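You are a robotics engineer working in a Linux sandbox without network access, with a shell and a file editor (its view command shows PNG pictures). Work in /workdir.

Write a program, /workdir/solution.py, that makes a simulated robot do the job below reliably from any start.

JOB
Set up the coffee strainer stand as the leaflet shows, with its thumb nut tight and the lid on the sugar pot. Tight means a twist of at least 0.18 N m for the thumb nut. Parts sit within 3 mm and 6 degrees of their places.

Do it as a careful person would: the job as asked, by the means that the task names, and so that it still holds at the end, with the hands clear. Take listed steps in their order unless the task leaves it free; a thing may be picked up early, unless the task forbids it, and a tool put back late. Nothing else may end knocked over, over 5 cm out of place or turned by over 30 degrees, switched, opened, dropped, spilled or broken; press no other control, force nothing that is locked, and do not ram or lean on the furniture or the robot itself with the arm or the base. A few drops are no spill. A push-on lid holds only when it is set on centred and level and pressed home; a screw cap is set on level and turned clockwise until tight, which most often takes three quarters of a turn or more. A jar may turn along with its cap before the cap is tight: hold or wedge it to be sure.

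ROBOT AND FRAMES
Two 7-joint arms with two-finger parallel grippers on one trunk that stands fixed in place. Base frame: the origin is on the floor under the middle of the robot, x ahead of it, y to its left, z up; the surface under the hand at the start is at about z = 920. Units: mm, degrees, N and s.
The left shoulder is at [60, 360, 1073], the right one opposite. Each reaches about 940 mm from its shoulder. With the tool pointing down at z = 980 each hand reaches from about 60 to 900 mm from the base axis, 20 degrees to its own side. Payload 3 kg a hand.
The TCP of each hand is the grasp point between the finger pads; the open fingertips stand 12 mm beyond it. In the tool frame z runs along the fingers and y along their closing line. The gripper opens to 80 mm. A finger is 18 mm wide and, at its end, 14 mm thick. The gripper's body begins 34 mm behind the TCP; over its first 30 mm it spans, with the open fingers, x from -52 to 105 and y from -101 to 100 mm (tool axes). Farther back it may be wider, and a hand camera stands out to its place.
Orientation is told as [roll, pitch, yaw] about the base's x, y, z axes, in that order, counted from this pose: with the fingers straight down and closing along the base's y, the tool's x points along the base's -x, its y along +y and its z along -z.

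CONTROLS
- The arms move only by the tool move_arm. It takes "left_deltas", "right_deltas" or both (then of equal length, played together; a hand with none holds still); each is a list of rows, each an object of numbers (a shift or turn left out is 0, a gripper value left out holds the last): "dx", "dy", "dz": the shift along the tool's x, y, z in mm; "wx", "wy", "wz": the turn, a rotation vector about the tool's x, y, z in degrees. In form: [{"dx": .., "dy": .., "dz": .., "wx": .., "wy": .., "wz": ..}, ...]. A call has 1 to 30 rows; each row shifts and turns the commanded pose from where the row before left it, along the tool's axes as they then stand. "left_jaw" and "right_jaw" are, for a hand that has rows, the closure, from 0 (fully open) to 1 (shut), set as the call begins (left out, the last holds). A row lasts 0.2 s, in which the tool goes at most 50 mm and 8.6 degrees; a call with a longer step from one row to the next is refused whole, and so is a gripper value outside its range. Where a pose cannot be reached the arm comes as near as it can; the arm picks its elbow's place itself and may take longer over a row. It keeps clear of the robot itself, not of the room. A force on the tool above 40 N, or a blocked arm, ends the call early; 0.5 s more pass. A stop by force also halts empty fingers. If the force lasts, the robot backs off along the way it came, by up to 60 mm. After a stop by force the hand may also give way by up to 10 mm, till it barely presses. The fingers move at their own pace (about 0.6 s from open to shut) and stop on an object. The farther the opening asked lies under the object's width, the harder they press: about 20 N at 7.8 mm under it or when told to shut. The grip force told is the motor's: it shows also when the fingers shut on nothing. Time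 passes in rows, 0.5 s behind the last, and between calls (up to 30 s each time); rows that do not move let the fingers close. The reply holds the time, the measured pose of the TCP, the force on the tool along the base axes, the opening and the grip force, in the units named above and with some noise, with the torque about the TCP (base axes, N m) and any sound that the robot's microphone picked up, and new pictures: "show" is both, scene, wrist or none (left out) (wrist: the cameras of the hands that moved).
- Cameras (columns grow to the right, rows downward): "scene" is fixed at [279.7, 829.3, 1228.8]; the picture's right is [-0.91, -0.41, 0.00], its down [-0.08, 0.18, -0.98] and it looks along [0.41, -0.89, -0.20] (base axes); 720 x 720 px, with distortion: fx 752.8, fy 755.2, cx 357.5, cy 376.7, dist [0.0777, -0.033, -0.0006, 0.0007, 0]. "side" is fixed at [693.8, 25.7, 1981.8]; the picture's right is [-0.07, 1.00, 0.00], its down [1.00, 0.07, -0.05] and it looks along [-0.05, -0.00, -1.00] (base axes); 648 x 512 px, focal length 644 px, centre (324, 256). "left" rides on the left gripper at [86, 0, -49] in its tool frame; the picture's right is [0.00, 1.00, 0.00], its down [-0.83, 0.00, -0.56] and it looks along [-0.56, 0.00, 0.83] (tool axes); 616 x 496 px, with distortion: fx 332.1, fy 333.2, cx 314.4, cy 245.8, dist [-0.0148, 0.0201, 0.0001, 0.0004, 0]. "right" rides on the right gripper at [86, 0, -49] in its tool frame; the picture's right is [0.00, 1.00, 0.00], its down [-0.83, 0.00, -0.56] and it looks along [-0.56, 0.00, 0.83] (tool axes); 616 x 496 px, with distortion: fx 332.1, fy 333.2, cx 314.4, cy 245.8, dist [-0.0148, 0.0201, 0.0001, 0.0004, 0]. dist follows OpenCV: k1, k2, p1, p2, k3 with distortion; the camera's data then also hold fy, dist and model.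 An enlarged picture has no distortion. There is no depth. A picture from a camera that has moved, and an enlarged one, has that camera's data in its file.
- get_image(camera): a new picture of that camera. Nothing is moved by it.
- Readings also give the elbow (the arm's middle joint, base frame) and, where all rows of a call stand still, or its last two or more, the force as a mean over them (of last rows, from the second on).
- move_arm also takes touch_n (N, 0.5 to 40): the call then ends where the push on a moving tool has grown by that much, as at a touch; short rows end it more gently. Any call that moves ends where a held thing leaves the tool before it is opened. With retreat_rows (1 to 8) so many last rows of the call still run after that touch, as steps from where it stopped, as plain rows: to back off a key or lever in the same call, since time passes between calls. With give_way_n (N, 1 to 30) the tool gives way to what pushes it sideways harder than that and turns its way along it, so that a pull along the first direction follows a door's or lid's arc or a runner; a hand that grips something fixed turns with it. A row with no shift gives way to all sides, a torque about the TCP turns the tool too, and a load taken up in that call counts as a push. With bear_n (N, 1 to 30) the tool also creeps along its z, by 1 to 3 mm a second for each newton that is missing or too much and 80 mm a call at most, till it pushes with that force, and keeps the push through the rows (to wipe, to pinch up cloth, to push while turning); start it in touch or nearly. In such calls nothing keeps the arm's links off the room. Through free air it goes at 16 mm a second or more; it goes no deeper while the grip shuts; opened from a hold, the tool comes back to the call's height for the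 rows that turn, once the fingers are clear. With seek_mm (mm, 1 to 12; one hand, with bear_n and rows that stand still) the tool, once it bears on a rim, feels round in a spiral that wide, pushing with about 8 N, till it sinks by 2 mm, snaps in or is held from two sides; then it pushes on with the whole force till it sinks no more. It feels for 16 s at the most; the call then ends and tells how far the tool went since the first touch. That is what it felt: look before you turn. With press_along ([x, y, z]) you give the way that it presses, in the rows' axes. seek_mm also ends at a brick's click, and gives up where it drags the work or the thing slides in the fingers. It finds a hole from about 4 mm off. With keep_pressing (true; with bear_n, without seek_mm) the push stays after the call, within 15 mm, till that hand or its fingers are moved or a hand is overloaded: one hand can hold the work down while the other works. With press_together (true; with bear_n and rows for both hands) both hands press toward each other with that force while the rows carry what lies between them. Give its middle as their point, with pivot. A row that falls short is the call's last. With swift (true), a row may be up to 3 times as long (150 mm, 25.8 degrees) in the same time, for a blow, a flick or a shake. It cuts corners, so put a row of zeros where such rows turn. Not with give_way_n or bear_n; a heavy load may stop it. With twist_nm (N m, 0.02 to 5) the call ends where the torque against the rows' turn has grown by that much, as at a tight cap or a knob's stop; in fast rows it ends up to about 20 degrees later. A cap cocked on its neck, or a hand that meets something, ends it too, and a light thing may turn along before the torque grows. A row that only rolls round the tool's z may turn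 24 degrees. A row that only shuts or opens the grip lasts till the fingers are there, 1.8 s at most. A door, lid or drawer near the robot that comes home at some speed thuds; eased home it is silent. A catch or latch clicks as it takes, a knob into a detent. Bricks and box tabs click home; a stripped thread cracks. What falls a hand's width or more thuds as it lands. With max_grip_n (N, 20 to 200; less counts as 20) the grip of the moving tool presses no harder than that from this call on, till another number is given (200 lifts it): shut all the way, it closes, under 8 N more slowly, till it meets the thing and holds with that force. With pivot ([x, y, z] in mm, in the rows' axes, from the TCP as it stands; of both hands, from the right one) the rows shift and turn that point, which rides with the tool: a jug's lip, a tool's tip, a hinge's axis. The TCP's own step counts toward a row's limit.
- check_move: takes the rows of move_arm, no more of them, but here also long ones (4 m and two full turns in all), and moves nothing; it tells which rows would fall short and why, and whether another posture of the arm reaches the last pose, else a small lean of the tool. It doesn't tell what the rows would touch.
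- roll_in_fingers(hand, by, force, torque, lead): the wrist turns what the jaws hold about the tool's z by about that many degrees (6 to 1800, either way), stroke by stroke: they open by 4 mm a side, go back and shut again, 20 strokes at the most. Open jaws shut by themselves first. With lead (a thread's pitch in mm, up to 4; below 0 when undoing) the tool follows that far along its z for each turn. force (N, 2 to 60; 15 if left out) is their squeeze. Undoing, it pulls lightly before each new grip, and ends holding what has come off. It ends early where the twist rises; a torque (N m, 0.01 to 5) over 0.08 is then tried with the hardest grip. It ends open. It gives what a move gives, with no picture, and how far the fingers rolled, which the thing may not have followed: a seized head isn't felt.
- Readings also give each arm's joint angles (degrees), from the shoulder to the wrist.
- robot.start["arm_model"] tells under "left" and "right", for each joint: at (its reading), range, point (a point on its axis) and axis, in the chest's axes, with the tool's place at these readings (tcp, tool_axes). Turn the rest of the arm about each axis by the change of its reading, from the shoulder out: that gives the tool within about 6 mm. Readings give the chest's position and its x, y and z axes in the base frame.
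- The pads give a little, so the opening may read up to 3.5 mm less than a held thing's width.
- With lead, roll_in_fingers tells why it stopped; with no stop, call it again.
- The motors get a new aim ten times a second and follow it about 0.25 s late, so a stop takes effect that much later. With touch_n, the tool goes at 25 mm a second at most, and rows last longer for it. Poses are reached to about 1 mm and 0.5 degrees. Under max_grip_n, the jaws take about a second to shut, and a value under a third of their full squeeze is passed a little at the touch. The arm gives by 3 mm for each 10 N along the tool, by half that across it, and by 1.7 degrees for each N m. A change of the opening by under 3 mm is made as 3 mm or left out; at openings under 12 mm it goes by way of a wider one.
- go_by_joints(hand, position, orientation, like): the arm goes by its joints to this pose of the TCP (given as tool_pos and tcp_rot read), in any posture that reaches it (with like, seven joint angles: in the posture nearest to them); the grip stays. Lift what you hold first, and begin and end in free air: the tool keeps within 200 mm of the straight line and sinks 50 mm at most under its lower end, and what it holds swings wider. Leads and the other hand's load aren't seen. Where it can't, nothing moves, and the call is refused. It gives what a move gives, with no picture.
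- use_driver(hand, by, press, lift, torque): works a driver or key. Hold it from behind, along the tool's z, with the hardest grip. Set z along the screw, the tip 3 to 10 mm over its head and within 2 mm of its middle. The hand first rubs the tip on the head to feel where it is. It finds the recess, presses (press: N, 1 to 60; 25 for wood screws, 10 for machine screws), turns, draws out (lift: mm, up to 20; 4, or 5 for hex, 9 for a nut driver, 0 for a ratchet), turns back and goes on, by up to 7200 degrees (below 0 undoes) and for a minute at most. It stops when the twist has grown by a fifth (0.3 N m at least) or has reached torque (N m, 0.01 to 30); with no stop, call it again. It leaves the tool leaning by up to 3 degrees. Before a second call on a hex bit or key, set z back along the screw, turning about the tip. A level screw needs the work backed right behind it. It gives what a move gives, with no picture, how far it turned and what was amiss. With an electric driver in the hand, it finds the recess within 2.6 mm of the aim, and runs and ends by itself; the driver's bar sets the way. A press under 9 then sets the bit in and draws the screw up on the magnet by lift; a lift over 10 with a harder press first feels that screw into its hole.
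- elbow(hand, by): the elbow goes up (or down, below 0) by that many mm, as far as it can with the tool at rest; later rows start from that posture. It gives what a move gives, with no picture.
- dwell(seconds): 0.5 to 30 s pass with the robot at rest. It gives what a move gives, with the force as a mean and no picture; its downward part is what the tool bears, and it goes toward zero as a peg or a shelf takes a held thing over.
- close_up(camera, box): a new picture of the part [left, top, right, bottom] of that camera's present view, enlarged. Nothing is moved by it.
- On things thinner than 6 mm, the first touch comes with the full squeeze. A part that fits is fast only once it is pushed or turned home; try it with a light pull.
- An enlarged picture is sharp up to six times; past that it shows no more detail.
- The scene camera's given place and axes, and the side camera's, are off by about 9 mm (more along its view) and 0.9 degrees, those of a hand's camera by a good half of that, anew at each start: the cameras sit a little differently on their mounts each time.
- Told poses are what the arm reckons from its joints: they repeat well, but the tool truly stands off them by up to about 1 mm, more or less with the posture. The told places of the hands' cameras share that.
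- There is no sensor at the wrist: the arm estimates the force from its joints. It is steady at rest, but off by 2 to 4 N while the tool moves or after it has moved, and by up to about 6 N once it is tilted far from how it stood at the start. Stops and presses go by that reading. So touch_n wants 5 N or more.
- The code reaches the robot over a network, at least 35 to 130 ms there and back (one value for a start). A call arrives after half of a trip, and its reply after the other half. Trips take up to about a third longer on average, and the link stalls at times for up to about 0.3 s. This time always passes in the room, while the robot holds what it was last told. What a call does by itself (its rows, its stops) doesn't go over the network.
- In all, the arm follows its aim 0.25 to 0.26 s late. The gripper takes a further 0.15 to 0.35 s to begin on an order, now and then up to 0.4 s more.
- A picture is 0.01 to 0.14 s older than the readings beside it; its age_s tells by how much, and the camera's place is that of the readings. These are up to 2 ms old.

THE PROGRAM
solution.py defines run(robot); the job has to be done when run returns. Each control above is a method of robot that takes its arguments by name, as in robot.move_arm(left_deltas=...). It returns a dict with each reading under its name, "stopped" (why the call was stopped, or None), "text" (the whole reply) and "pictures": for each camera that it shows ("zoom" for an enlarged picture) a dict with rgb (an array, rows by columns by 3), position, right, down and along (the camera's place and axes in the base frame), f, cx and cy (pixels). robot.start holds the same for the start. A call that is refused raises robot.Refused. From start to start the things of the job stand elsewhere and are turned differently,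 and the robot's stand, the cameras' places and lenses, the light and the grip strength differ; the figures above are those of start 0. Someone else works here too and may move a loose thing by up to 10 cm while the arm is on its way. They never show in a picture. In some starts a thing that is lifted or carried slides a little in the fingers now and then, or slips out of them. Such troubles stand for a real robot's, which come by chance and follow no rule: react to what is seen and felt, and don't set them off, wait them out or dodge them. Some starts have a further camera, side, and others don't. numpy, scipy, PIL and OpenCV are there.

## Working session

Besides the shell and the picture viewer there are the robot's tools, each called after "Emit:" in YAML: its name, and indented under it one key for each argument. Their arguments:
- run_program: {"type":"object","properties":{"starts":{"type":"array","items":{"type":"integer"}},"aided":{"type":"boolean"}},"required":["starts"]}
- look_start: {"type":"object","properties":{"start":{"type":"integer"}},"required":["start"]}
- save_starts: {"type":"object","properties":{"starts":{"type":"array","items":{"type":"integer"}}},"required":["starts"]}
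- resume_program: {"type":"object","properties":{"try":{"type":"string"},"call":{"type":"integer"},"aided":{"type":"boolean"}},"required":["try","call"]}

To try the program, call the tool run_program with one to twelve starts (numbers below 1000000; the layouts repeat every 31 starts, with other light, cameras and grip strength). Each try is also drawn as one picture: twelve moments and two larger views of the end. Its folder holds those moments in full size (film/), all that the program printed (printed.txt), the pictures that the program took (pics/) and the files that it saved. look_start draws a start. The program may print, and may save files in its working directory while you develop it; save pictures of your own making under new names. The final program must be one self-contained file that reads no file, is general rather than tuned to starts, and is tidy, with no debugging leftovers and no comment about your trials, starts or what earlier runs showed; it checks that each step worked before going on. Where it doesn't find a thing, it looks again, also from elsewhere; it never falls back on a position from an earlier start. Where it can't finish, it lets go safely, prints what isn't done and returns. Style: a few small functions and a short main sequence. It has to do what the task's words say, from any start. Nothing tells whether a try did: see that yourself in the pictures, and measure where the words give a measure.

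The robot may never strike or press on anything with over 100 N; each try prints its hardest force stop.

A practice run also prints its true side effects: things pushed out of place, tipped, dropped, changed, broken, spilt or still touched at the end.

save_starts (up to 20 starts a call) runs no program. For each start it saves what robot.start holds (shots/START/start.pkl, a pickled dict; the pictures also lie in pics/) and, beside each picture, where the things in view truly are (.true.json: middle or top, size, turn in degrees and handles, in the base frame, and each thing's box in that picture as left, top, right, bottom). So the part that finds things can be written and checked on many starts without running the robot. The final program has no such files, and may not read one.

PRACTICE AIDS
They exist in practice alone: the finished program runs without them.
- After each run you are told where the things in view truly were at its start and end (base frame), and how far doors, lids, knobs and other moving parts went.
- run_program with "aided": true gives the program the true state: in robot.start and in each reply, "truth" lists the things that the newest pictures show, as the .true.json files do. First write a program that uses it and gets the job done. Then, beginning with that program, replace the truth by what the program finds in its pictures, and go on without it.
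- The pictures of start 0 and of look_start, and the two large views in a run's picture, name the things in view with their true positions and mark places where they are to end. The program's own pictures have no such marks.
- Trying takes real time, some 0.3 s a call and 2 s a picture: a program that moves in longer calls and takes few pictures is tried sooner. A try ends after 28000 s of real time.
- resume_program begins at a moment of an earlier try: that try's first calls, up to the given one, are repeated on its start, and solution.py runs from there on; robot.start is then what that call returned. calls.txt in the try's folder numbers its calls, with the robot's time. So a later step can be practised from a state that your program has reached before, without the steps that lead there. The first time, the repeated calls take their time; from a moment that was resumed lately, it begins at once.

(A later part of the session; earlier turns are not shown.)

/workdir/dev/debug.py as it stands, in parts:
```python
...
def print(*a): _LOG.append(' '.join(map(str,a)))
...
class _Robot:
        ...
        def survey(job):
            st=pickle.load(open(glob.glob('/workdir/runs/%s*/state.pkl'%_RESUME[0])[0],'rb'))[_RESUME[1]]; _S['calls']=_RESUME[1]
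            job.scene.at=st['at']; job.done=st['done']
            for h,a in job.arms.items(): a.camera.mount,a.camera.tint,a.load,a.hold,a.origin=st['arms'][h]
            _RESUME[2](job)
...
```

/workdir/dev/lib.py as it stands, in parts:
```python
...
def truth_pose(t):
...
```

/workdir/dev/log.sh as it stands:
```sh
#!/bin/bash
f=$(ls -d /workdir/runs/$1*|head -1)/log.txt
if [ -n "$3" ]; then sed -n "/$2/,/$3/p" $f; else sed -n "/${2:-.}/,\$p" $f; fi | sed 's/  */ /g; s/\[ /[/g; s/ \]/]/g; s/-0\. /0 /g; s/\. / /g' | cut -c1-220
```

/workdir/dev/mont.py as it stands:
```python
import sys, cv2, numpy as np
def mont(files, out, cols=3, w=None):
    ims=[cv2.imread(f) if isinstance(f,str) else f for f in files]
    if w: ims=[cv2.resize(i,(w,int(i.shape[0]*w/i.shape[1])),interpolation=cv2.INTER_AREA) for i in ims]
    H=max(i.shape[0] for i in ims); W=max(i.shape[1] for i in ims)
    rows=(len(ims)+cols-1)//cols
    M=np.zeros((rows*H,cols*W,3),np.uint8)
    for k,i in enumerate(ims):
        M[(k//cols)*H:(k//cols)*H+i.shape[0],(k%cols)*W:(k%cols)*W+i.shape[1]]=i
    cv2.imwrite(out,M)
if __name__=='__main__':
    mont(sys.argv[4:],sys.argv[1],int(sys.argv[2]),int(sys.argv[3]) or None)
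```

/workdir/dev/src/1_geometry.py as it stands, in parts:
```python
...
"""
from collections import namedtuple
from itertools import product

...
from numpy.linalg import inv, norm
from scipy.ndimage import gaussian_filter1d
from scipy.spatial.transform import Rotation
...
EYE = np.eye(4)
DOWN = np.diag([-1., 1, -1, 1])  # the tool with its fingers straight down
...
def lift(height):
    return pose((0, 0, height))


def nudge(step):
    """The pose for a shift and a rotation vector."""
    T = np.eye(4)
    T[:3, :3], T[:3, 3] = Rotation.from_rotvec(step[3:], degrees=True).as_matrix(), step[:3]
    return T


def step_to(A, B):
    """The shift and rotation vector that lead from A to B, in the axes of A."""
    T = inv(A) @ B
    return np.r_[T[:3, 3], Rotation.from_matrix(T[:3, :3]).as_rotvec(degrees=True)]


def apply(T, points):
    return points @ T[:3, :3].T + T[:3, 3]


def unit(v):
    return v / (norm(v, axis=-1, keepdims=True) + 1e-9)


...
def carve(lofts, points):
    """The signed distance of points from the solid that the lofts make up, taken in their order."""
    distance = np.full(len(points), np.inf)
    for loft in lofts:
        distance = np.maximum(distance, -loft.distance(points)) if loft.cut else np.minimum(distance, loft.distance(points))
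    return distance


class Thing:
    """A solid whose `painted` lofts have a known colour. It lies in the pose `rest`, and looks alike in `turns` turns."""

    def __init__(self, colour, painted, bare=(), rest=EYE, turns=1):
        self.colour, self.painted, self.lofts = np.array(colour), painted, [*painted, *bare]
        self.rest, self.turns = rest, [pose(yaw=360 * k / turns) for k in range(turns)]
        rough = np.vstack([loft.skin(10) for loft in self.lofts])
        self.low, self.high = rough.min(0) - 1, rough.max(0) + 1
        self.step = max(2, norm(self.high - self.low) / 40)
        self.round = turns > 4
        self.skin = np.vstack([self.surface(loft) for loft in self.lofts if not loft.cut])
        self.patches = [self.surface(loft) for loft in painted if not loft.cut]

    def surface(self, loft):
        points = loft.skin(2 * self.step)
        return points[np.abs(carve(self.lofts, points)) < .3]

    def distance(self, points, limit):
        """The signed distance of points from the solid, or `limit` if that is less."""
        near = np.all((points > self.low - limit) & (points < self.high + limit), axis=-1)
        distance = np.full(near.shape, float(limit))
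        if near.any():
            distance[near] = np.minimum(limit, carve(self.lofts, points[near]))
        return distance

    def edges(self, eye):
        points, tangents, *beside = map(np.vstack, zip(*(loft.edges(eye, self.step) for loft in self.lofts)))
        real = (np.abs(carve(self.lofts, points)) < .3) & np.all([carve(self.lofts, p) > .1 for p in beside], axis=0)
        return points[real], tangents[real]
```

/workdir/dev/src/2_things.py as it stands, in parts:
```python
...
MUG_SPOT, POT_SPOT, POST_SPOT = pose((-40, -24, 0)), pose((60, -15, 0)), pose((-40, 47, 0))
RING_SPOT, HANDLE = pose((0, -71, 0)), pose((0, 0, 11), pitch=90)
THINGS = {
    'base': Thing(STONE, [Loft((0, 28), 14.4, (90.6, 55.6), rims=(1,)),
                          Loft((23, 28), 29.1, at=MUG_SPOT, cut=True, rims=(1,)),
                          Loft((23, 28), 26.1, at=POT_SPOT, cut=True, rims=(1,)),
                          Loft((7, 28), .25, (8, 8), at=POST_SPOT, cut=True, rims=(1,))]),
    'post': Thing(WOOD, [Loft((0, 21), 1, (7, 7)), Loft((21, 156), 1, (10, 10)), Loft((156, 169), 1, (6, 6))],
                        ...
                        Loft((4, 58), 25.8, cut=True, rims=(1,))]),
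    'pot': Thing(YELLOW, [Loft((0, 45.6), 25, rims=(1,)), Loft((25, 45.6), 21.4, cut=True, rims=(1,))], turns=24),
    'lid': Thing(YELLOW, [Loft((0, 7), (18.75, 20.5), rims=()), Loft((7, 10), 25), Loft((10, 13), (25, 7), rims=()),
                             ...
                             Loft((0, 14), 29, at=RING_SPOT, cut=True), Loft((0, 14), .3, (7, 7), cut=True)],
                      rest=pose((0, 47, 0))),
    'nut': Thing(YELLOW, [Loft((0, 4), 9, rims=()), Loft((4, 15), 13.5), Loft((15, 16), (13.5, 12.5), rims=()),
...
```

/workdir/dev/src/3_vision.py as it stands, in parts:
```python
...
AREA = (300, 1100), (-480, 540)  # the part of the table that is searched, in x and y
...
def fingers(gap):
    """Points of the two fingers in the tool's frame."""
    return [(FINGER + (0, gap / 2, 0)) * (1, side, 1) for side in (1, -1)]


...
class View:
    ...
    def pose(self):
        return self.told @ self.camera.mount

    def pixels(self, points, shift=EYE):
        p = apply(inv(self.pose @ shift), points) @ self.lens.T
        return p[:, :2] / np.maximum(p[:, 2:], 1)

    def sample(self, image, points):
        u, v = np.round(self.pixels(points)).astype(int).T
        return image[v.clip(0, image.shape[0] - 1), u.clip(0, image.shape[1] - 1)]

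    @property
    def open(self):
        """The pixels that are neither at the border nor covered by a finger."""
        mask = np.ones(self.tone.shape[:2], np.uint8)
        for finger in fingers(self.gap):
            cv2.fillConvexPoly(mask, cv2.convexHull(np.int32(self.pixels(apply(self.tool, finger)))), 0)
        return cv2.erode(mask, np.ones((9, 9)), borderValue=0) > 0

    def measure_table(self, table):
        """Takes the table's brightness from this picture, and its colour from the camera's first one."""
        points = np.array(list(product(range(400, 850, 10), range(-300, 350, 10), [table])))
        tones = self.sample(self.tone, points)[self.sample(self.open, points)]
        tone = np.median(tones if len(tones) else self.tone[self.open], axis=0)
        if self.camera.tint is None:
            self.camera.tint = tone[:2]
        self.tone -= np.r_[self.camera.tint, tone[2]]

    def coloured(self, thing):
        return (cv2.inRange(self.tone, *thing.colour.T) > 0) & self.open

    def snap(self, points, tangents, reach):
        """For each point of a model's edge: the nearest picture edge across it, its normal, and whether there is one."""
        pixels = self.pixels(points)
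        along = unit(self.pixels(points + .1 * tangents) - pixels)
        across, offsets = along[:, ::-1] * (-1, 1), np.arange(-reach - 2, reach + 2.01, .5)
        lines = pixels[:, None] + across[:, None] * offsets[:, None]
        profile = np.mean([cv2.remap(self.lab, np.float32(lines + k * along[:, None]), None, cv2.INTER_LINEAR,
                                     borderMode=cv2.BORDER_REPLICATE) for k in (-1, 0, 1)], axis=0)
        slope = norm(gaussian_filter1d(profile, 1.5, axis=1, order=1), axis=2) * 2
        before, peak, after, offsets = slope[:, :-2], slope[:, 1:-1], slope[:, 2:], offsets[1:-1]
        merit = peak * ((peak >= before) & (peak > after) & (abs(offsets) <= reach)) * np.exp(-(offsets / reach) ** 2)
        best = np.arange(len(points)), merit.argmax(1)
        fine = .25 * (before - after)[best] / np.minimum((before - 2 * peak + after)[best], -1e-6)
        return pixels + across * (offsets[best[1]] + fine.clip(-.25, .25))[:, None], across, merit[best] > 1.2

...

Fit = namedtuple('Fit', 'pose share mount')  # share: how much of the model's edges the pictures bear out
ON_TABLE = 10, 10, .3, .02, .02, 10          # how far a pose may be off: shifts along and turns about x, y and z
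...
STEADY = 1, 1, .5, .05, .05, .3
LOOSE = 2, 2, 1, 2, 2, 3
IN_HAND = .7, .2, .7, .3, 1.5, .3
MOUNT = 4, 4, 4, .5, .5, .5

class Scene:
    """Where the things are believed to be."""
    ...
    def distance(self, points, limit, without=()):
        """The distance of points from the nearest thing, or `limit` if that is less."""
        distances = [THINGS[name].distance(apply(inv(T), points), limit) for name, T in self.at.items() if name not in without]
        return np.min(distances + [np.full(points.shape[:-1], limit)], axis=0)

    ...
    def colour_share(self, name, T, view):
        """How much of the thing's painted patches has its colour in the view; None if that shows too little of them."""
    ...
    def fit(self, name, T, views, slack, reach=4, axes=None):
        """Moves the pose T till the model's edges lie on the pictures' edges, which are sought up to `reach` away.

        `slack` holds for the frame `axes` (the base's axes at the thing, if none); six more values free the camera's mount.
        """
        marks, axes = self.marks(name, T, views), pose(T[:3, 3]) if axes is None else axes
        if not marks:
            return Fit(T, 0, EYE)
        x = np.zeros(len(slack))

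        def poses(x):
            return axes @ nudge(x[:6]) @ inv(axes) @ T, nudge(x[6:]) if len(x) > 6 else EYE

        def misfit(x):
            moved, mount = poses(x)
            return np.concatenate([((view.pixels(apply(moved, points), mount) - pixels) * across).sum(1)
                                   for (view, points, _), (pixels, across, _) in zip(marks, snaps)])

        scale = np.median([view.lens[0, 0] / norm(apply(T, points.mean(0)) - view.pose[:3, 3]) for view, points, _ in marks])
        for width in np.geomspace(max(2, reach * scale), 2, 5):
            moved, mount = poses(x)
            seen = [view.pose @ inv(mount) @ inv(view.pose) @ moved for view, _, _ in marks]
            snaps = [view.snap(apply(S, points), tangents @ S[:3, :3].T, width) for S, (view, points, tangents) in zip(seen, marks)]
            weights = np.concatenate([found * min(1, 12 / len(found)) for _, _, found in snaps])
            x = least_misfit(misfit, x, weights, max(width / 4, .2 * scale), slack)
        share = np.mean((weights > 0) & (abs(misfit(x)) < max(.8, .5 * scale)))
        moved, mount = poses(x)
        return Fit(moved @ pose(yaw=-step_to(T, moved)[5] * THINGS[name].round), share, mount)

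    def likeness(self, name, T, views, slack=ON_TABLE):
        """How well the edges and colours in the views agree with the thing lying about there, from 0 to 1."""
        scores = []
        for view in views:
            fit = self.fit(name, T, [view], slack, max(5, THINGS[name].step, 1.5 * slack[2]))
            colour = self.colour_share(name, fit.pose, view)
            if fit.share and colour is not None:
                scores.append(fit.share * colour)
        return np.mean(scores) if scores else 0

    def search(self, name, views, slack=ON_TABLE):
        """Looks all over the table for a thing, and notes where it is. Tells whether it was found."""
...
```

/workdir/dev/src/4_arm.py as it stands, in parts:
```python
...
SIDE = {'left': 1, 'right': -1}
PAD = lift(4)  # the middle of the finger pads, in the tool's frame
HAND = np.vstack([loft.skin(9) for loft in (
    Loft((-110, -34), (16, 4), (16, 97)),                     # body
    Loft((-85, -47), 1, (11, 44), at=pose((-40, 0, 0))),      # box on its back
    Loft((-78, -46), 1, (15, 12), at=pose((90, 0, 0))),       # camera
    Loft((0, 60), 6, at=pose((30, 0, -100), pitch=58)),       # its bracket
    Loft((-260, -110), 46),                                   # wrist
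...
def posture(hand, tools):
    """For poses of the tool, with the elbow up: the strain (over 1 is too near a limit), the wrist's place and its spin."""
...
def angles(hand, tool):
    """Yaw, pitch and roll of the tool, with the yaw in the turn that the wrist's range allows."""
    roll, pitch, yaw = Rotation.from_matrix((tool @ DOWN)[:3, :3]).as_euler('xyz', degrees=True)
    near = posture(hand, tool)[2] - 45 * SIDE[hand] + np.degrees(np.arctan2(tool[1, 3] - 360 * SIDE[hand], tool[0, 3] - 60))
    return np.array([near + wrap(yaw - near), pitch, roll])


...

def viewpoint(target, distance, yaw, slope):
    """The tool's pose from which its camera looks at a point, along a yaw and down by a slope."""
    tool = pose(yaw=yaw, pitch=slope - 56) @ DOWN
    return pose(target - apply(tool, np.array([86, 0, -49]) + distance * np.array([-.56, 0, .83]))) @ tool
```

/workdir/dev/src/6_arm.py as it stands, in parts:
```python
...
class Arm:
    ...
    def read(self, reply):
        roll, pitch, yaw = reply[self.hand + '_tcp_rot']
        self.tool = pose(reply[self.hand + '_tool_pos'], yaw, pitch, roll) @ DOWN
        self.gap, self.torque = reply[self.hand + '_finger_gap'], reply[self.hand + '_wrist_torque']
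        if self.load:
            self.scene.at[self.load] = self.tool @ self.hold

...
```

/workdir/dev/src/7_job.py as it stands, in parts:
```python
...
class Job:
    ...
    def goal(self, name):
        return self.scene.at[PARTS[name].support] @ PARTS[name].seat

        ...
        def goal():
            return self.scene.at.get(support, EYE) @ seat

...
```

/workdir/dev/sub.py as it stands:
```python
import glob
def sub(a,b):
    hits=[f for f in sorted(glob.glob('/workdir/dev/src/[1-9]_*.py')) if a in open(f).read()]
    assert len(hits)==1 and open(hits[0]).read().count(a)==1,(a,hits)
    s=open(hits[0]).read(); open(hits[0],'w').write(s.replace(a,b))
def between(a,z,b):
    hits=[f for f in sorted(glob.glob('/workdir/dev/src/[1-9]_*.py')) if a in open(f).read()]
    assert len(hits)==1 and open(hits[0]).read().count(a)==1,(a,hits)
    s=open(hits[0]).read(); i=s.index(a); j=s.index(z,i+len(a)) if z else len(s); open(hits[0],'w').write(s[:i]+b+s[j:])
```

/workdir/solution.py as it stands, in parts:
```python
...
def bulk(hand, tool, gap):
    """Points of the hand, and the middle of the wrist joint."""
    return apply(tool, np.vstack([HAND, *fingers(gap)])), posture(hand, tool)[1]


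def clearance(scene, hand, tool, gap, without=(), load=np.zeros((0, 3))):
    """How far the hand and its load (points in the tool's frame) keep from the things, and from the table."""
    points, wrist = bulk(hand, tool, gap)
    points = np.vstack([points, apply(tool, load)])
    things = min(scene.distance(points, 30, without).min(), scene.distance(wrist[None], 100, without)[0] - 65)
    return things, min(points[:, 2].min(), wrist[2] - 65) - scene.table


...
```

View /workdir/start0/pics/000_scene.png

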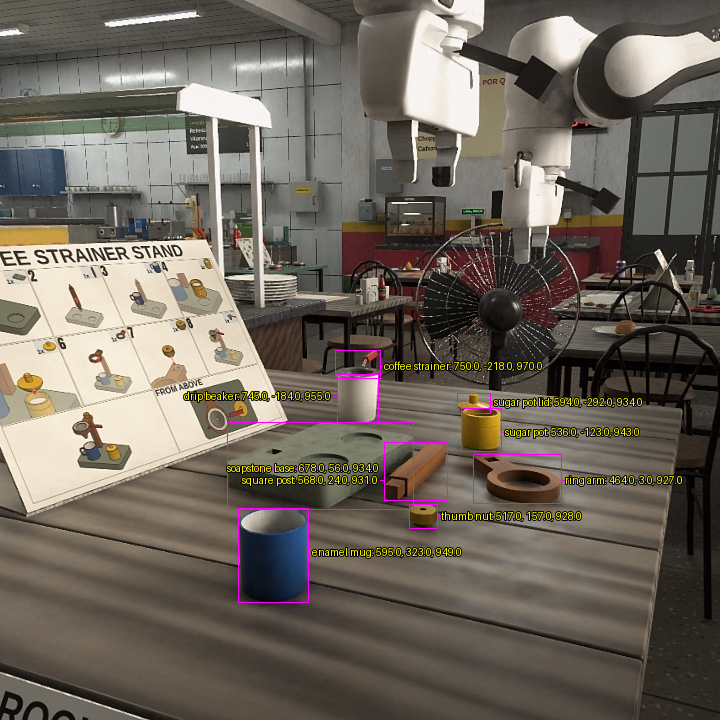

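```bash
cd /workdir; for r in runs/023_start35 runs/024_start3[68] runs/024_start4[23]; do tail -2 $r/printed.txt; done; ls runs/024_start36; python3 - <<'E'
import pickle
s=pickle.load(open('shots/0/start.pkl','rb'))
for h in ('left','right'):
    m=s['arm_model'][h]
    for k,v in m.items():
        if isinstance(v,list) and isinstance(v[0],dict):
            for j in v: print(h,j)
        else: print(k,v)
E
grep -n "joint 1\|!!" runs/024_start37/log.txt | cut -c1-330 | head -8
```

```text
[814 s, call 468] let_go 
cpu 60 s, 97 pictures
The nut holds a twist of 0.38 N m.
post [-1,0,0] t1 | mug [-1,1,0] t0 y-1 | pot [0,1,0] t0 | lid [0,1,0] t0 | ring [-2,-1,0] t1 y-2 | nut [-1,-1,0] t1 | stra [-5,-2,0] t1 y-2 cpu 65 s, 84 pictures
The nut holds a twist of 0.40 N m.
post [0,-1,0] t1 | mug [-1,2,0] t0 y-2 | pot [0,0,0] t0 | lid [0,0,0] t0 | ring [-1,-1,0] t1 y-2 | nut [0,-2,0] t1 | stra [-2,-2,0] t1 y-3 cpu 76 s, 119 pictures
The nut holds a twist of 0.33 N m.
post [0,-1,0] t1 | mug [-1,-1,0] t0 y1 | pot [0,0,0] t0 | lid [-1,0,0] t0 | ring [-1,-2,-1] t1 y-1 | nut [0,-2,0] t1 | stra [-2,-1,0] t1 y-1 cpu 79 s, 92 pictures
The nut holds a twist of 0.44 N m.
post [1,-1,0] t0 | mug [0,-1,0] t0 y0 | pot [1,2,0] t0 | lid [1,1,0] t0 | ring [-2,-1,0] t0 y-3 | nut [1,-2,0] t0 | stra [-4,-3,0] t0 y-3 cpu 62 s, 76 pictures
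calls.txt
film
film.png
log.txt
pics
printed.txt
rec.pkl
solution.py
state.pkl
at [12.62, -13.35, 7.54, 105.5, 1.74, 87.71, 19.88]
range [[-164.0, 164.0], [-99.0, 99.0], [-164.0, 164.0], [6.0, 174.0], [-164.0, 164.0], [-33.0, 179.0], [-209.0, 119.0]]
point [[60.0, 360.0, 0.0], [60.0, 360.0, 0.0], [-11.2, 375.9, 307.5], [64.1, 348.0, 326.3], [427.1, 214.0, 393.6], [427.1, 214.0, 393.6], [509.9, 184.0, 286.6]]
axis [[0.0, 0.0, -1.0], [0.2186, 0.9758, 0.0], [0.2253, -0.0505, -0.973], [0.3412, 0.9395, 0.0303], [-0.9396, 0.34, 0.0395], [0.3402, 0.9403, -0.0001], [-0.0005, 0.0003, 1.0]]
slides [False, False, False, False, False, False, False]
tcp [509.9, 184.0, 186.6]
tool_axes [[-1.0, 0.0002, -0.0005], [0.0002, 1.0, -0.0003], [0.0005, -0.0003, -1.0]]
at [7.9, -17.83, 8.73, 122.74, 2.76, 74.89, 15.49]
range [[-164.0, 164.0], [-99.0, 99.0], [-164.0, 164.0], [6.0, 174.0], [-164.0, 164.0], [-33.0, 179.0], [-209.0, 119.0]]
point [[60.0, -360.0, 0.0], [60.0, -360.0, 0.0], [-35.8, -373.3, 300.8], [39.3, -350.2, 325.8], [416.2, -241.6, 305.4], [416.2, -241.6, 305.4], [501.1, -218.1, 198.4]]
axis [[0.0, 0.0, 1.0], [-0.1375, 0.9905, 0.0], [-0.3033, -0.0421, 0.952], [-0.2789, 0.9592, -0.0464], [0.9304, 0.258, -0.2604], [-0.2671, 0.9637, 0.0001], [0.0003, 0.0002, -1.0]]
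slides [False, False, False, False, False, False, False]
tcp [501.1, -218.1, 98.4]
tool_axes [[-1.0, -0.0001, -0.0003], [-0.0001, 1.0, 0.0002], [0.0003, 0.0002, -1.0]]
11:  !! [103 s, call 42] the fingers have no hold on the post
40:  !! [192 s, call 96] the post is 3.4 mm and 1 degrees off its place
46:  !! [229 s, call 110] the leaflet has been moved
52:  !! [267 s, call 125] the leaflet has been moved
58:    call 139 STOP ['right hand out of reach, approached as far as the arm can: row 9 (row 9: joint 1 at its end (1 is at the shoulder); short by 7.0 mm and 4.0 degrees)'] [670.4, -84.4, 1211.5] [-0.5, -0.1, 1.1] 79.9
59:  !! [300 s, call 139] the right arm was stopped on its way
65:    call 153 STOP ['right hand out of reach, approached as far as the arm can: row 9 (row 9: joint 1 at its end (1 is at the shoulder); short by 7.0 mm and 4.0 degrees)'] [670.3, -84.3, 1212.1] [-1.1, -0.7, 1.6] 79.9
66:  !! [334 s, call 153] the right arm was stopped on its way
```

```bash
cd /workdir; grep -h " aim " runs/024_*/log.txt | sed 's/.*q //' | python3 -c "
import sys,numpy as np
Q=np.array([eval(l) for l in sys.stdin]); print(len(Q)); print(Q.min(0)); print(Q.max(0)); print(np.percentile(Q,[5,95],axis=0)); print(Q[abs(Q[:,0])>90])"
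dev/log.sh 024_start37 | sed -n '1,60p' | grep -v "^ v" | cut -c1-200; sed -n '135,140p' runs/024_start37/calls.txt | cut -c1-300
```

```text
89
[ -19.     1.2  -61.    59.6  -68.    24.7 -182.1]
[ 63.1  57.7  56.1 135.6  81.4  87.   79.7]
[[ -11.02   11.18  -37.82   67.86  -42.26   38.1  -151.16]
 [  50.88   47.3    35.42  126.18   65.7    76.14   74.22]]
[]
[0 s, call 0] calibrate 
[26 s, call 14] calibrate 
[55 s, call 28] find_all 
[55 s, call 28] pick ('post', 'right', 1.69, [-91.0, 40.0, 0.0], [-11.0, -50.0, -0.0], [-7.0, 0.0, 107.0])
 aim 2 [-0.2 0 0.2] q [25.4, 25.0, 4.8, 110.2, 58.5, 37.9, 75.0]
 call 42 STOP ['stopped in row 5 (right hand): the held thing left the tool'] [615.3, 18.1, 972.5] [0.4, 2.0, 0.9] 0.0
 !! [103 s, call 42] the fingers have no hold on the post
Trouble: the fingers have no hold on the post.
[103 s, call 42] let_go 
[103 s, call 42] let_go 
[106 s, call 44] find_all 
[135 s, call 56] pick ('post', 'left', 2.03, [-90.0, 30.0, 0.0], [-101.0, -60.0, 0.0], [-7.0, 0.0, 96.0])
 aim 2 [0 -0.3 -0.] q [26.9, 37.2, 13.8, 84.7, -31.5, 81.7, -39.8]
[164 s, call 72] put 
 aim 4 [0.5 -0.6 -0.7] q [-12.1, 54.8, 36.5, 59.6, 31.9, 74.1, -99.8]
 call 81 STOP ['stopped in row 8 (left hand): touch'] [792.5, 94.5, 1043.2] [-2.5, 0.4, 1.0] 21.6
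 aim 4 [-0.2 -0.4 0.7] q [-12.2, 54.5, 36.5, 59.9, 32.0, 74.0, -99.3]
 call 90 STOP ['the left tool went since the first touch: [0.2, -0.2, -19.5]', 'stopped in row 2 (left hand): it sank and bears again, or is held from two sides'] [792.8, 94.2, 1023.5] [1.5, -1.1, 0.9
[186 s, call 92] release 
 !! [192 s, call 96] the post is 3.4 mm and 1 degrees off its place
Trouble: the post is 3.4 mm and 1 degrees off its place.
[192 s, call 96] let_go 
[192 s, call 96] let_go 
[192 s, call 96] find_all 
[219 s, call 107] pick ('post', 'right', 0.98, [-12.0, -50.0, -0.0], [-11.0, -50.0, 0.0], [-0.0, -7.0, 107.0])
 !! [229 s, call 110] the leaflet has been moved
Trouble: the leaflet has been moved.
[229 s, call 110] let_go 
[229 s, call 110] let_go 
[229 s, call 110] find_all 
[256 s, call 122] pick ('post', 'right', 0.98, [-12.0, -50.0, -0.0], [-11.0, -50.0, 0.0], [-0.0, -7.0, 107.0])
 !! [267 s, call 125] the leaflet has been moved
Trouble: the leaflet has been moved.
[267 s, call 125] let_go 
[267 s, call 125] let_go 
[267 s, call 125] find_all 
[295 s, call 137] pick ('post', 'right', 0.98, [-12.0, -50.0, -0.0], [-11.0, -50.0, 0.0], [-0.0, -7.0, 107.0])
 call 139 STOP ['right hand out of reach, approached as far as the arm can: row 9 (row 9: joint 1 at its end (1 is at the shoulder); short by 7.0 mm and 4.0 degrees)'] [670.4, -84.4, 1211.5] [-0.5, -0
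 !! [300 s, call 139] the right arm was stopped on its way
Trouble: the right arm was stopped on its way.
135 289.6 s get_image
136 295.5 s move_arm
137 295.6 s get_image
138 298.4 s move_arm
139 300.9 s move_arm
140 305.2 s move_arm
```

```bash
cd /workdir; grep -h -B3 -A3 "left the tool" runs/0*/log.txt | grep -v "^    v" | cut -c1-260 | head -40
```

```text
    aim 2 [-0.2  0.   0.2] q [25.4, 25.0, 4.8, 110.2, 58.5, 37.9, 75.0]
    call 42 STOP ['stopped in row 5 (right hand): the held thing left the tool'] [615.3, 18.1, 972.5] [0.4, 2.0, 0.9] 0.0
  !! [103 s, call 42] the fingers have no hold on the post
Trouble: the fingers have no hold on the post.
[103 s, call 42] let_go 
--
    aim 4 [ 0.1  0.2 -0.4] q [22.6, 14.1, 25.0, 126.5, -63.3, 41.7, -68.1]
[315 s, call 191] put 
    call 192 STOP ['heard: thud', 'stopped in row 6 (right hand): the held thing left the tool'] [492.4, 27.6, 1126.5] [1.0, -1.0, 0.3] 21.5
  !! [317 s, call 192] the right arm was stopped on its way
Trouble: the right arm was stopped on its way.
[317 s, call 192] let_go 
```

```bash
cd /workdir; cp -r dev/src dev/src_v1; PYTHONPATH=dev python3 - <<'E'
from sub import *
# ---- geometry
sub("from collections import namedtuple\nfrom itertools import product","from collections import Counter, namedtuple\nfrom contextlib import suppress\nfrom itertools import product")
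sub("from scipy.ndimage import gaussian_filter1d","from scipy import ndimage")
sub("norm(gaussian_filter1d(","norm(ndimage.gaussian_filter1d(")
between("def nudge(step):","def step_to",'''def nudge(step):
    """The pose for a shift and a rotation vector, or the poses for many."""
    T = np.tile(EYE, (*step.shape[:-1], 1, 1))
    T[..., :3, :3], T[..., :3, 3] = Rotation.from_rotvec(step[..., 3:], degrees=True).as_matrix(), step[..., :3]
    return T


def spins(count):
    return np.array([pose(yaw=360 * k / count) for k in range(count)])


''')
between("def apply(T, points):","def unit",'''def apply(T, points):
    """Points as a pose carries them, or as each of many poses does."""
    return points @ np.swapaxes(T[..., :3, :3], -1, -2) + (T[:, None, :3, 3] if T.ndim > 2 else T[:3, 3])


''')
between("class Thing:","    def distance(self, points, limit):",'''class Thing:
    """A solid whose `painted` lofts have a known colour. It lies in the pose `rest`, and looks alike after each of `turns`."""

    def __init__(self, colour, painted, bare=(), rest=EYE, turns=spins(1)):
        self.colour, self.painted, self.lofts = np.array(colour), painted, [*painted, *bare]
        self.rest, self.turns, self.round = rest, np.array(turns), len(turns) > 4
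        self.hulls = [loft.skin(10) for loft in self.lofts if not loft.cut]
        self.low, self.high = np.vstack(self.hulls).min(0) - 1, np.vstack(self.hulls).max(0) + 1
        self.step = max(2, norm(self.high - self.low) / 40)
        self.skin = np.vstack([self.surface(loft) for loft in self.lofts if not loft.cut])
        self.patches = [self.surface(loft) for loft in painted if not loft.cut]

    def surface(self, loft):
        points = loft.skin(2 * self.step)
        return points[np.abs(carve(self.lofts, points)) < .3]

    def normals(self, points):
        return unit(np.stack([carve(self.lofts, points + d) - carve(self.lofts, points - d) for d in np.eye(3) / 2], axis=1))

    def lying(self, turn):
        """The pose in which it touches the table, centred on the origin, once it is turned so."""
        points = apply(turn, self.skin)
        return pose((*-points[:, :2].mean(0), -points[:, 2].min())) @ turn

''')
s=open('dev/src/2_things.py').read().replace('turns=24','turns=spins(24)').replace('turns=4','turns=spins(4)').replace("rest=pose((0, 47, 0))),","rest=pose((0, 47, 0)), turns=[EYE, pose((0, 0, 14), pitch=180)]),")
open('dev/src/2_things.py','w').write(s)
# ---- vision
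between("    def pixels(self, points, shift=EYE):","    def measure_table",'''    def pixels(self, points, shift=EYE):
        p = apply(inv(self.pose @ shift), points) @ self.lens.T
        return p[..., :2] / np.maximum(p[..., 2:], 1)

    def sample(self, image, points):
        u, v = np.moveaxis(np.round(self.pixels(points)).astype(int), -1, 0)
        return image[v.clip(0, image.shape[0] - 1), u.clip(0, image.shape[1] - 1)]

    def covered(self, hulls):
        """The pixels at the border, and those near to the outlines of sets of points."""
        mask = np.zeros(self.tone.shape[:2], np.uint8)
        for points in hulls:
            points = points[apply(inv(self.pose), points)[:, 2] > 20]
            if len(points):
                cv2.fillConvexPoly(mask, cv2.convexHull(np.int32(self.pixels(points))), 1)
        return cv2.dilate(mask, np.ones((9, 9)), borderValue=1) > 0

    @property
    def open(self):
        """The pixels that are neither at the border nor covered by a finger."""
        return ~self.covered([apply(self.tool, finger) for finger in fingers(self.gap)])

''')
sub("""        if not marks:
            return Fit(T, 0, EYE)""","""        if not marks:
            return Fit(T, np.nan, EYE)""")
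sub("# share: how much of the model's edges the pictures bear out","# share: how much of the model's edges the pictures bear out; nan if none shows")
sub("if fit.share and colour is not None:","if fit.share > 0 and colour is not None:")
sub("LOOSE = 2, 2, 1, 2, 2, 3\n","LOOSE = 2, 2, 1, 2, 2, 3\nFALLEN = 6, 6, 6, 10, 10, 10\n")
s=open('dev/src/3_vision.py').read().rstrip('\n')+'''

    def evidence(self, name, view):
        """A picture that is 1 where only this thing accounts for its colour, 0 where it may be hidden, and else -1."""
        evidence = np.float32(2 * view.coloured(THINGS[name]) - 1) * view.open
        for other in set(self.at) - {name, 'base'}:
            alike = other == 'leaflet' or np.array_equal(THINGS[other].colour, THINGS[name].colour)
            evidence[view.covered([apply(self.at[other], hull) for hull in THINGS[other].hulls]) & (alike | (evidence < 0))] = 0
        return cv2.GaussianBlur(evidence, (0, 0), 1.5)

    def spots(self, name, views, cell=4):
        """The places, at any height, where the views agree on a thing's colour; the likeliest come first."""
        evidence = [self.evidence(name, view) for view in views]
        votes = np.array([sum(view.plan(image, self.table + z, cell) for view, image in zip(views, evidence))
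                          for z in range(0, 220, cell)])
        blobs, count = ndimage.label(votes > max(1.2, .6 * votes.max()))
        order = 1 + np.argsort(-ndimage.sum(votes ** 3, blobs, range(1, count + 1)))[:3]
        return [np.array(ndimage.center_of_mass(votes * (blobs == blob)))[::-1] * cell + (AREA[0][0], AREA[1][0], self.table)
                for blob in order]

    def tumble(self, name, spot, views):
        """Poses of a thing near a spot, turned any way, that cover its colour well: the best of a random search."""
        thing, random = THINGS[name], np.random.default_rng(0)
        paint, skin = random.permutation(np.vstack(thing.patches))[:100], random.permutation(thing.skin)[:100]
        normals, middle, evidence = thing.normals(paint), paint.mean(0), [self.evidence(name, view) for view in views]

        def merit(poses):
            points, total = apply(poses, paint - middle), 0
            for view, image in zip(views, evidence):
                facing = (unit(view.pose[:3, 3] - spot) @ poses[:, :3, :3] @ normals.T).clip(1e-3)
                total += np.average(view.sample(image, points), axis=1, weights=facing) / len(views)
            return total - (self.table - apply(poses, skin - middle)[..., 2].min(1)).clip(0) / 30

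        poses = pose(spot) @ nudge(np.c_[np.zeros((3000, 3)), Rotation.random(3000, 0).as_rotvec(degrees=True)])
        merits = merit(poses)
        for size in np.geomspace(1, .08, 70):
            trials = poses @ nudge(random.normal(size=(len(poses), 6)) * size * np.repeat((2.5 * thing.step, 14), 3))
            better = merit(trials)
            poses, merits = np.where((better > merits)[:, None, None], trials, poses), np.maximum(better, merits)
            best = np.argsort(-merits)[:max(400, int(.94 * len(poses)))]
            poses, merits = poses[best], merits[best]
        kept = []
        for T in poses @ pose(-middle):
            if len(kept) < 30 and all(thing.distance(apply(inv(K) @ T, skin), 20).max() > thing.step for K in kept):
                kept.append(T)
        return kept

    def settle(self, name, guesses, views):
        """Notes the pose, near one of the guesses, in which a thing agrees best with the views. Tells whether one does."""
        best = .4, None
        for T in guesses:
            fit = self.fit(name, T, views, FALLEN, 1.5 * THINGS[name].step)
            colours = [share for share in (self.colour_share(name, fit.pose, view) for view in views) if share is not None]
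            points = apply(fit.pose, THINGS[name].skin)
            afloat = min(points[:, 2].min() - self.table, self.distance(points, 20, [name]).min())
            score = fit.share * np.mean(colours or 0) - max(0, abs(afloat) - 1.5) / 15
            if score > best[0]:
                best = score, fit.pose
        if best[1] is not None:
            self.at[name] = self.fit(name, best[1], views, FALLEN, 3).pose
        return best[1] is not None

'''
open('dev/src/3_vision.py','w').write(s+'\n')
sub("def viewpoint(target, distance, yaw, slope):","def viewpoint(target, distance, yaw, slope):")
sub("np.array([86, 0, -49]) + distance","CAMERA + distance")
sub("PAD = lift(4)  # the middle of the finger pads, in the tool's frame\n","PAD, CAMERA = lift(4), np.array([86, 0, -49])  # the middle of the finger pads and the lens, in the tool's frame\n")
E
cat > dev/src/5_plan.py <<'E'
# ---------------------------------------------------------------- choosing grips

Grip = namedtuple('Grip', 'tool width cost')  # the tool's pose in the part's frame; the cost of seating the part by it
Part = namedtuple('Part', 'support seat depth catch play grips rests')
Move = namedtuple('Move', 'hand grip goal final')
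TILTS, HEADINGS = (0, 15, 25, 35, 45, -15, -30), range(0, 360, 15)
STANDOFF = 75


def grip(place, tilt, width, cost=np.inf, roll=0):
    """A grip with the pads at a place, closing along its y. A tilt above 0 raises the camera."""
    return Grip(place @ pose(roll=roll) @ pose(pitch=tilt) @ DOWN @ inv(PAD), width, cost)


def lean(tilt):
    """Upright hands are best, and a raised camera is better than a lowered one."""
    return (tilt / (60 if tilt > 0 else 30)) ** 2


def above(level, tilt):
    """The height of the pads' middle at which the fingertips just clear a level."""
    return level + 2.5 + 8 * np.cos(np.radians(tilt)) + 9.5 * abs(np.sin(np.radians(tilt)))


def round_grips(level, width, headings=(0,)):
    """Grips across an upright round part, with the fingertips above a level."""
    return [grip(pose((0, 0, above(level, tilt)), yaw), tilt, width, lean(tilt)) for yaw, tilt in product(headings, TILTS)]


def righting_grips(middle, reach, width, headings=(0,)):
    """Grips across a fallen round part, up to `reach` from its middle toward the end that the hand is at."""
    return [grip(pose((0, 0, middle + reach * np.cos(np.radians(tilt))), yaw), side * tilt, width)
            for yaw, side, tilt in product(headings, (1, -1), (45, 60, 75, 90, 105, 120, 135, 165))]


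def post_grips():
    """Slanted grips can stand the post up; the others serve to shift it on the table."""
    return [grip(pose((11 - above(0, 90 + tilt), 0, z)), tilt, 22, abs(z - 104) / 40 + abs(tilt + 50) / 60)
            for tilt, z in product((-45, -50, -60), (104, 94, 84))] + \
           [grip(pose((-4, 0, z), pitch=-90) @ pose(yaw=yaw), tilt, 22)
            for yaw, tilt, z in product((0, 180), (0, 25), (88, 70, 106, 55, 120))]


def ring_grips():
    """Grips across the tongue can set the arm on the post; those on the ring's wall serve to shift it."""
    return [grip(pose((0, -8, above(0, tilt)), yaw), tilt, 32, lean(tilt)) for yaw, tilt in product((90, 270), TILTS)] + \
           [grip(RING_SPOT @ pose(yaw=yaw) @ pose((0, 34.5, above(0, tilt)), flip), tilt, 11)
            for yaw, flip, tilt in product(range(45, 316, 30), (0, 180), (0, 20, 35))]


def handle_grips():
    """The camera measures the strainer best from the side of its rim."""
    return [grip(pose((60, 0, 11), yaw), tilt, 12, lean(tilt) + (roll / 50) ** 2 + yaw / 180, roll)
            for yaw, tilt, roll in product((0, 180), TILTS, range(-180, 180, 15))]


# In the leaflet's order. `seat` is in the support's frame; a part overlaps its support by `depth`, closely by `catch`.
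# It is on its seat if it is off by less than `play` in mm and twice that in degrees. `rests` are other ways to lay it down.
ON_SIDE = pose(roll=90)
PARTS = {
    'post': Part('base', POST_SPOT @ lift(7), 21, 21, 5, post_grips(), []),
    'mug': Part('base', MUG_SPOT @ pose((0, 0, 23), 200), 5, 5, 2.6,
                round_grips(33, 56, HEADINGS) + righting_grips(29, 20, 56, HEADINGS),
                [ON_SIDE @ pose(yaw=-31.5), ON_SIDE @ pose(yaw=211.5)]),
    'pot': Part('base', POT_SPOT @ lift(23), 5, 5, 2.6, round_grips(20, 50) + righting_grips(23, 10, 50), [ON_SIDE]),
    'lid': Part('pot', lift(38.6), 7, 7, 2.6, round_grips(12, 14) + righting_grips(8.5, 0, 50), [pose(roll=55)]),
    'ring arm': Part('post', lift(156), 28, 13, 5, ring_grips(), []),
    'nut': Part('post', lift(176), 8, 8, 5, round_grips(0, 26.3) + righting_grips(8, 9, 26.3), [ON_SIDE]),
    'strainer': Part('ring arm', RING_SPOT @ lift(14), 58, 8, 2.6, handle_grips(), []),
}


def hover(name):
    """How high a part is lifted before it goes sideways."""
    return PARTS[name].depth + 22


def leeway(scene, hand, name, tool, grip):
    """The least clearance of the barely open hand on its ways to and from a grip; 0 if it would touch anything."""
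    gap, least = grip.width + 6, np.inf
    for back in map(lift, (0, -20, -45, -STANDOFF)):
        things, table = clearance(scene, hand, tool @ back, gap, [name])
        if min(things, table + 1) < 1.5 or THINGS[name].distance(bulk(hand, grip.tool @ back, gap)[0], 5).min() < 1.5:
            return 0
        least = min(least, things)
    return least * (clearance(scene, hand, lift(hover(name)) @ tool, gap, [name])[0] > 1.5)


def efforts(scene, hand, name, tools):
    """What it costs an arm to work at poses of the tool; infinite where it can't."""
    strain = np.max([posture(hand, T)[0] for T in (tools, tools @ lift(-STANDOFF), lift(hover(name)) @ tools)], axis=0)
    lowest = (tools[..., 2, :3] @ HAND[ConvexHull(HAND).vertices].T).min(-1) + tools[..., 2, 3]
    return np.where((strain < 1) & (lowest > scene.table + 3), strain ** 2 + (1 + tools[..., 2, 2]) / 2, np.inf)


def stages(scene, name):
    """Free places where a part can be laid down for another grip, and what each costs."""
    thing, places, costs = THINGS[name], [], []
    rests = [thing.rest, *map(thing.lying, PARTS[name].rests)]
    spots = [(*spot, scene.table) for spot in product(range(450, 750, 60), range(-240, 400, 60))]
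    for kind, spot, turn in product(range(len(rests)), [scene.at['beaker'][:3, 3]] if name == 'strainer' else spots, spins(12)):
        place = pose(spot) @ turn @ rests[kind]
        if scene.distance(apply(place, thing.skin), 30, [name] + ['beaker'] * (name == 'strainer')).min() >= 30:
            places.append(place)
            costs.append(.5 + .5 * (kind > 0) + norm(spot - scene.at[name][:3, 3]) / 1000)
    return places, costs


def cheapest(costs):
    """The cheapest chain from place 0 to place 1, as pairs (place, hold), given the costs of holding the part at the places."""
    onward = np.where(np.arange(len(costs)) == 1, 0, np.inf)
    for _ in range(5):
        held = (costs + onward[:, None]).min(0)
        onward = np.minimum(onward, (costs + held).min(1) + 1)
    chain, place = [], 0
    while place != 1 and onward[place] < np.inf:
        hold = np.argmin(costs[place] + held)
        chain += [(place, hold), (place := np.argmin(costs[:, hold] + onward), hold)]
    return chain


def plan(scene, name, goal, failed=(), stages=((), ())):
    """The first move of the easiest way to bring a part to a goal, or None. `failed` lists hands and their poses to shun."""
    part, turns = PARTS[name], THINGS[name].turns
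    places, holds = np.array([scene.at[name], goal, *stages[0]]), list(product(SIDE, part.grips))
    tools = (places[:, None] @ turns)[:, :, None] @ np.array([grip.tool for grip in part.grips])
    costs = np.concatenate([efforts(scene, hand, name, tools) for hand in SIDE], axis=2)
    costs[1] += [grip.cost for _, grip in holds]
    costs[2:] += np.reshape(stages[1], (-1, 1, 1))
    for (hand, tool), (h, (other, grip)) in product(failed, enumerate(holds)):
        costs[:2, :, h] += (hand == other) * (norm((places[:2, None] @ turns @ grip.tool - tool)[..., :3, :3], axis=(2, 3)) < .6)
    least, checked = costs.min(1), set()
    while chain := [(p, np.argmin(costs[p, :, h]), h) for p, h in cheapest(least)]:
        if checked.issuperset(chain):
            (_, taken, h), (p, put, _) = chain[:2]
            hand, grip = holds[h]
            return Move(hand, grip._replace(tool=turns[taken] @ grip.tool), places[p] @ turns[put] @ inv(turns[taken]), p == 1)
        for p, t, h in set(chain) - checked:
            hand, grip = holds[h]
            room = leeway(scene, hand, name, places[p] @ turns[t] @ grip.tool, grip)
            costs[p, t, h] += max(0, 3 / room - .2) if room else np.inf
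            least[p, h] = costs[p, :, h].min()
        checked.update(chain)


E
PYTHONPATH=dev python3 -c "
from sub import *
sub('from scipy.spatial.transform','from scipy.spatial import ConvexHull\nfrom scipy.spatial.transform')"
python3 --version
cat > dev/t_plan.py <<'E'
exec(open('/workdir/dev/lib.py').read())
def layout(i):
    T={}
    for f in glob.glob(f'/workdir/shots/{i}/pics/*.true.json'):
        for t in json.load(open(f))['things']: n,P=truth_pose(t); T[n]=P
    for f in glob.glob(f'/workdir/runs/016_start{i+31}/survey.pkl'):
        for t in pickle.load(open(f,'rb'))[1].values(): n,P=truth_pose(t); T[n]=P
    if 'leaflet' not in T: T['leaflet']=T['base']@pose((0,135,0))
    if 'beaker' not in T: T['beaker']=T['strainer']@lift(-70)
    return T
def chain(sc,n,goal):
    out=''
    for k in range(5):
        m=plan(sc,n,goal) or plan(sc,n,goal,(),stages(sc,n))
        if not m: return out+' NONE'
        a=angles(m.hand,m.goal@m.grip.tool); out+=' %s%s%d/%d'%('' if m.final else 'STAGE ',m.hand[0],round(a[0]),round(a[1]))+('/%d'%round(a[2]) if abs(a[2])>1 else '')
        sc.at[n]=m.goal
        if m.final: return out
    return out+' LOOP'
if __name__=='__main__':
  for i in (map(int,sys.argv[1].split(',')) if len(sys.argv)>1 else range(31)):
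    sc=Scene(); sc.at.update(layout(i)); out='%2d'%i; t=time.time()
    for n in PARTS:
        g=sc.at[PARTS[n].support]@PARTS[n].seat
        out+=' |'+n[:2]+chain(sc,n,g); sc.at[n]=g
    print(out,'%.0fs'%(time.time()-t),flush=True)
E
timeout 560 python3 dev/t_plan.py
```

```text
Python 3.13.15Traceback (most recent call last):
  File "/workdir/dev/t_plan.py", line 25, in <module>
    out+=' |'+n[:2]+chain(sc,n,g); sc.at[n]=g
                    ~~~~~^^^^^^^^
  File "/workdir/dev/t_plan.py", line 14, in chain
    m=plan(sc,n,goal) or plan(sc,n,goal,(),stages(sc,n))
      ~~~~^^^^^^^^^^^
  File "<string>", line 717, in plan
  File "<string>", line 659, in leeway
NameError: name 'clearance' is not defined
```

```bash
cd /workdir; sed -n '1,/choosing grips/p' dev/src_v1/5_plan.py | head -n -1 >> dev/src/4_arm.py; tail -22 dev/src/4_arm.py | head -14; timeout 560 python3 dev/t_plan.py
```

```text
    return poses


def viewpoint(target, distance, yaw, slope):
    """The tool's pose from which its camera looks at a point, along a yaw and down by a slope."""
    tool = pose(yaw=yaw, pitch=slope - 56) @ DOWN
    return pose(target - apply(tool, CAMERA + distance * np.array([-.56, 0, .83]))) @ tool


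def bulk(hand, tool, gap):
    """Points of the hand, and the middle of the wrist joint."""
    return apply(tool, np.vstack([HAND, *fingers(gap)])), posture(hand, tool)[1]


 0 |po STAGE r150/0 l-97/-50 |mu l-137/15 |po r38/0 |li r113/0 |ri l-7/0 |nu l-172/15 |st r83/0/-15 3s
 1 |po l-90/-50 |mu l-10/0 |po l-165/15 |li r165/15 |ri l-180/25 |nu l-180/25 |st r90/0/-15 1s
 2 |po l-92/-60 |mu l-132/15 |po r43/0 |li r163/15 |ri l-182/25 |nu l-182/25 |st r-77/43/21 1s
 3 |po l-93/-60 |mu l-13/0 |po l-93/0 |li r162/15 |ri l-183/15 |nu l-168/15 |st r87/0/-15 1s
 4 |po l-89/-60 |mu l-129/15 |po r46/-15 |li r181/15 |ri l-179/25 |nu l-179/25 |st r-74/43/21 1s
 5 |po l-92/-60 |mu l-132/15 |po l-152/15 |li l-182/15 |ri l-182/25 |nu l-182/25 |st r88/0/-30 1s
 6 |po r-11/-50 |mu l-141/15 |po r184/15 |li r184/15 |ri l-191/25 |nu l-176/25 |st r87/-13/-31 2s
 7 |po l-83/-50 |mu l-123/15 |po r52/0 |li r172/15 |ri l7/-15 |nu l-188/25 |st r-73/34/18 1s
 8 |po STAGE l60/0 l-1/-45 |mu l-11/-15 |po l-166/25 |li r194/35 |ri l-181/35 |nu l-181/35 |st l-99/-13/31 2s
 9 |po STAGE l0/0 l-92/-50 |mu r63/-15 |po r43/0 |li r163/15 |ri l-2/-15 |nu l-182/25 |st r-77/43/21 5s
10 |po l-93/-60 |mu l-133/15 |po l-168/15 |li l-183/15 |ri l-183/25 |nu l-183/25 |st r-66/38/39 2s
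11 |po l-85/-60 |mu l-5/-15 |po r80/-15 |li r170/15 |ri r185/35 |nu l-175/25 |st r-75/34/18 2s
12 |po r6/-50 |mu l-4/-15 |po r36/-15 |li r186/15 |ri l-174/35 |nu l-189/35 |st r-74/34/18 1s
13 |po STAGE r90/0 l-97/-50 |mu l-137/15 |po r38/0 |li r113/0 |ri l-7/-15 |nu l-187/25 |st r83/0/-15 2s
14 |po STAGE l-60/0 l-99/-50 |mu l-139/15 |po r186/15 |li l-174/15 |ri l-9/-15 |nu l-174/25 |st r81/0/-30 3s
15 |po STAGE l-120/0 l-93/-50 |mu l-133/15 |po r192/15 |li l-183/15 |ri l-183/25 |nu l-183/25 |st l-97/-14/16 2s
16 |po r90/-50 |mu l-10/0 |po l-150/15 |li r0/0 |ri l-180/15 |nu NONE |st r-75/43/21 16s
17 |po l-85/-60 |mu l-5/-15 |po l-160/15 |li r185/25 |ri l-175/15 |nu l-175/25 |st l-89/-14/16 1s
18 |po r92/-60 |mu l-128/15 |po r47/0 |li r167/15 |ri l-178/25 |nu l-178/25 |st r-69/30/35 1s
19 |po r74/-60 |mu l-146/15 |po l-166/15 |li r194/15 |ri l-196/15 |nu l-181/25 |st r74/0/-30 1s
20 |po l-95/-60 |mu l-135/15 |po r190/15 |li l-170/15 |ri l-185/15 |nu l-170/25 |st l-95/-30 1s
21 |po l-94/-60 |mu l-14/0 |po r41/0 |li l-169/15 |ri l-184/15 |nu l-184/15 |st r86/0/-15 2s
22 |po l-91/-60 |mu l-131/15 |po l-151/15 |li r179/15 |ri l-1/-15 |nu l-181/25 |st r89/0/-15 1s
23 |po l-83/-60 |mu l-123/15 |po r52/0 |li r172/15 |ri l-173/25 |nu l-188/25 |st r-64/30/35 1s
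24 |po l-91/-60 |mu l-131/15 |po r44/0 |li r-1/0 |ri l-181/25 |nu l-181/25 |st r89/0/-15 2s
25 |po l-77/-60 |mu l3/-15 |po r43/-15 |li r178/15 |ri STAGE l-120/15 l-167/25 |nu l-182/25 |st r103/0/-30 4s
26 |po l-89/-60 |mu l-129/15 |po r46/0 |li r166/15 |ri l1/-15 |nu l-179/25 |st r-79/34/18 2s
27 |po l-87/-60 |mu l-127/15 |po r48/0 |li r168/15 |ri l-177/25 |nu l-177/25 |st r-72/43/21 3s
28 |po NONE |mu l-32/-15 |po r203/25 |li l-187/15 |ri l-187/35 |nu l-187/35 |st r94/-11/-46 2s
29 |po l-89/-60 |mu l-129/15 |po r46/0 |li r1/0 |ri l-179/15 |nu l-179/25 |st r91/0/-15 2s
30 |po l-84/-60 |mu l-124/15 |po r36/-15 |li r186/15 |ri l-174/35 |nu l-189/35 |st r-71/21/32 2s
```

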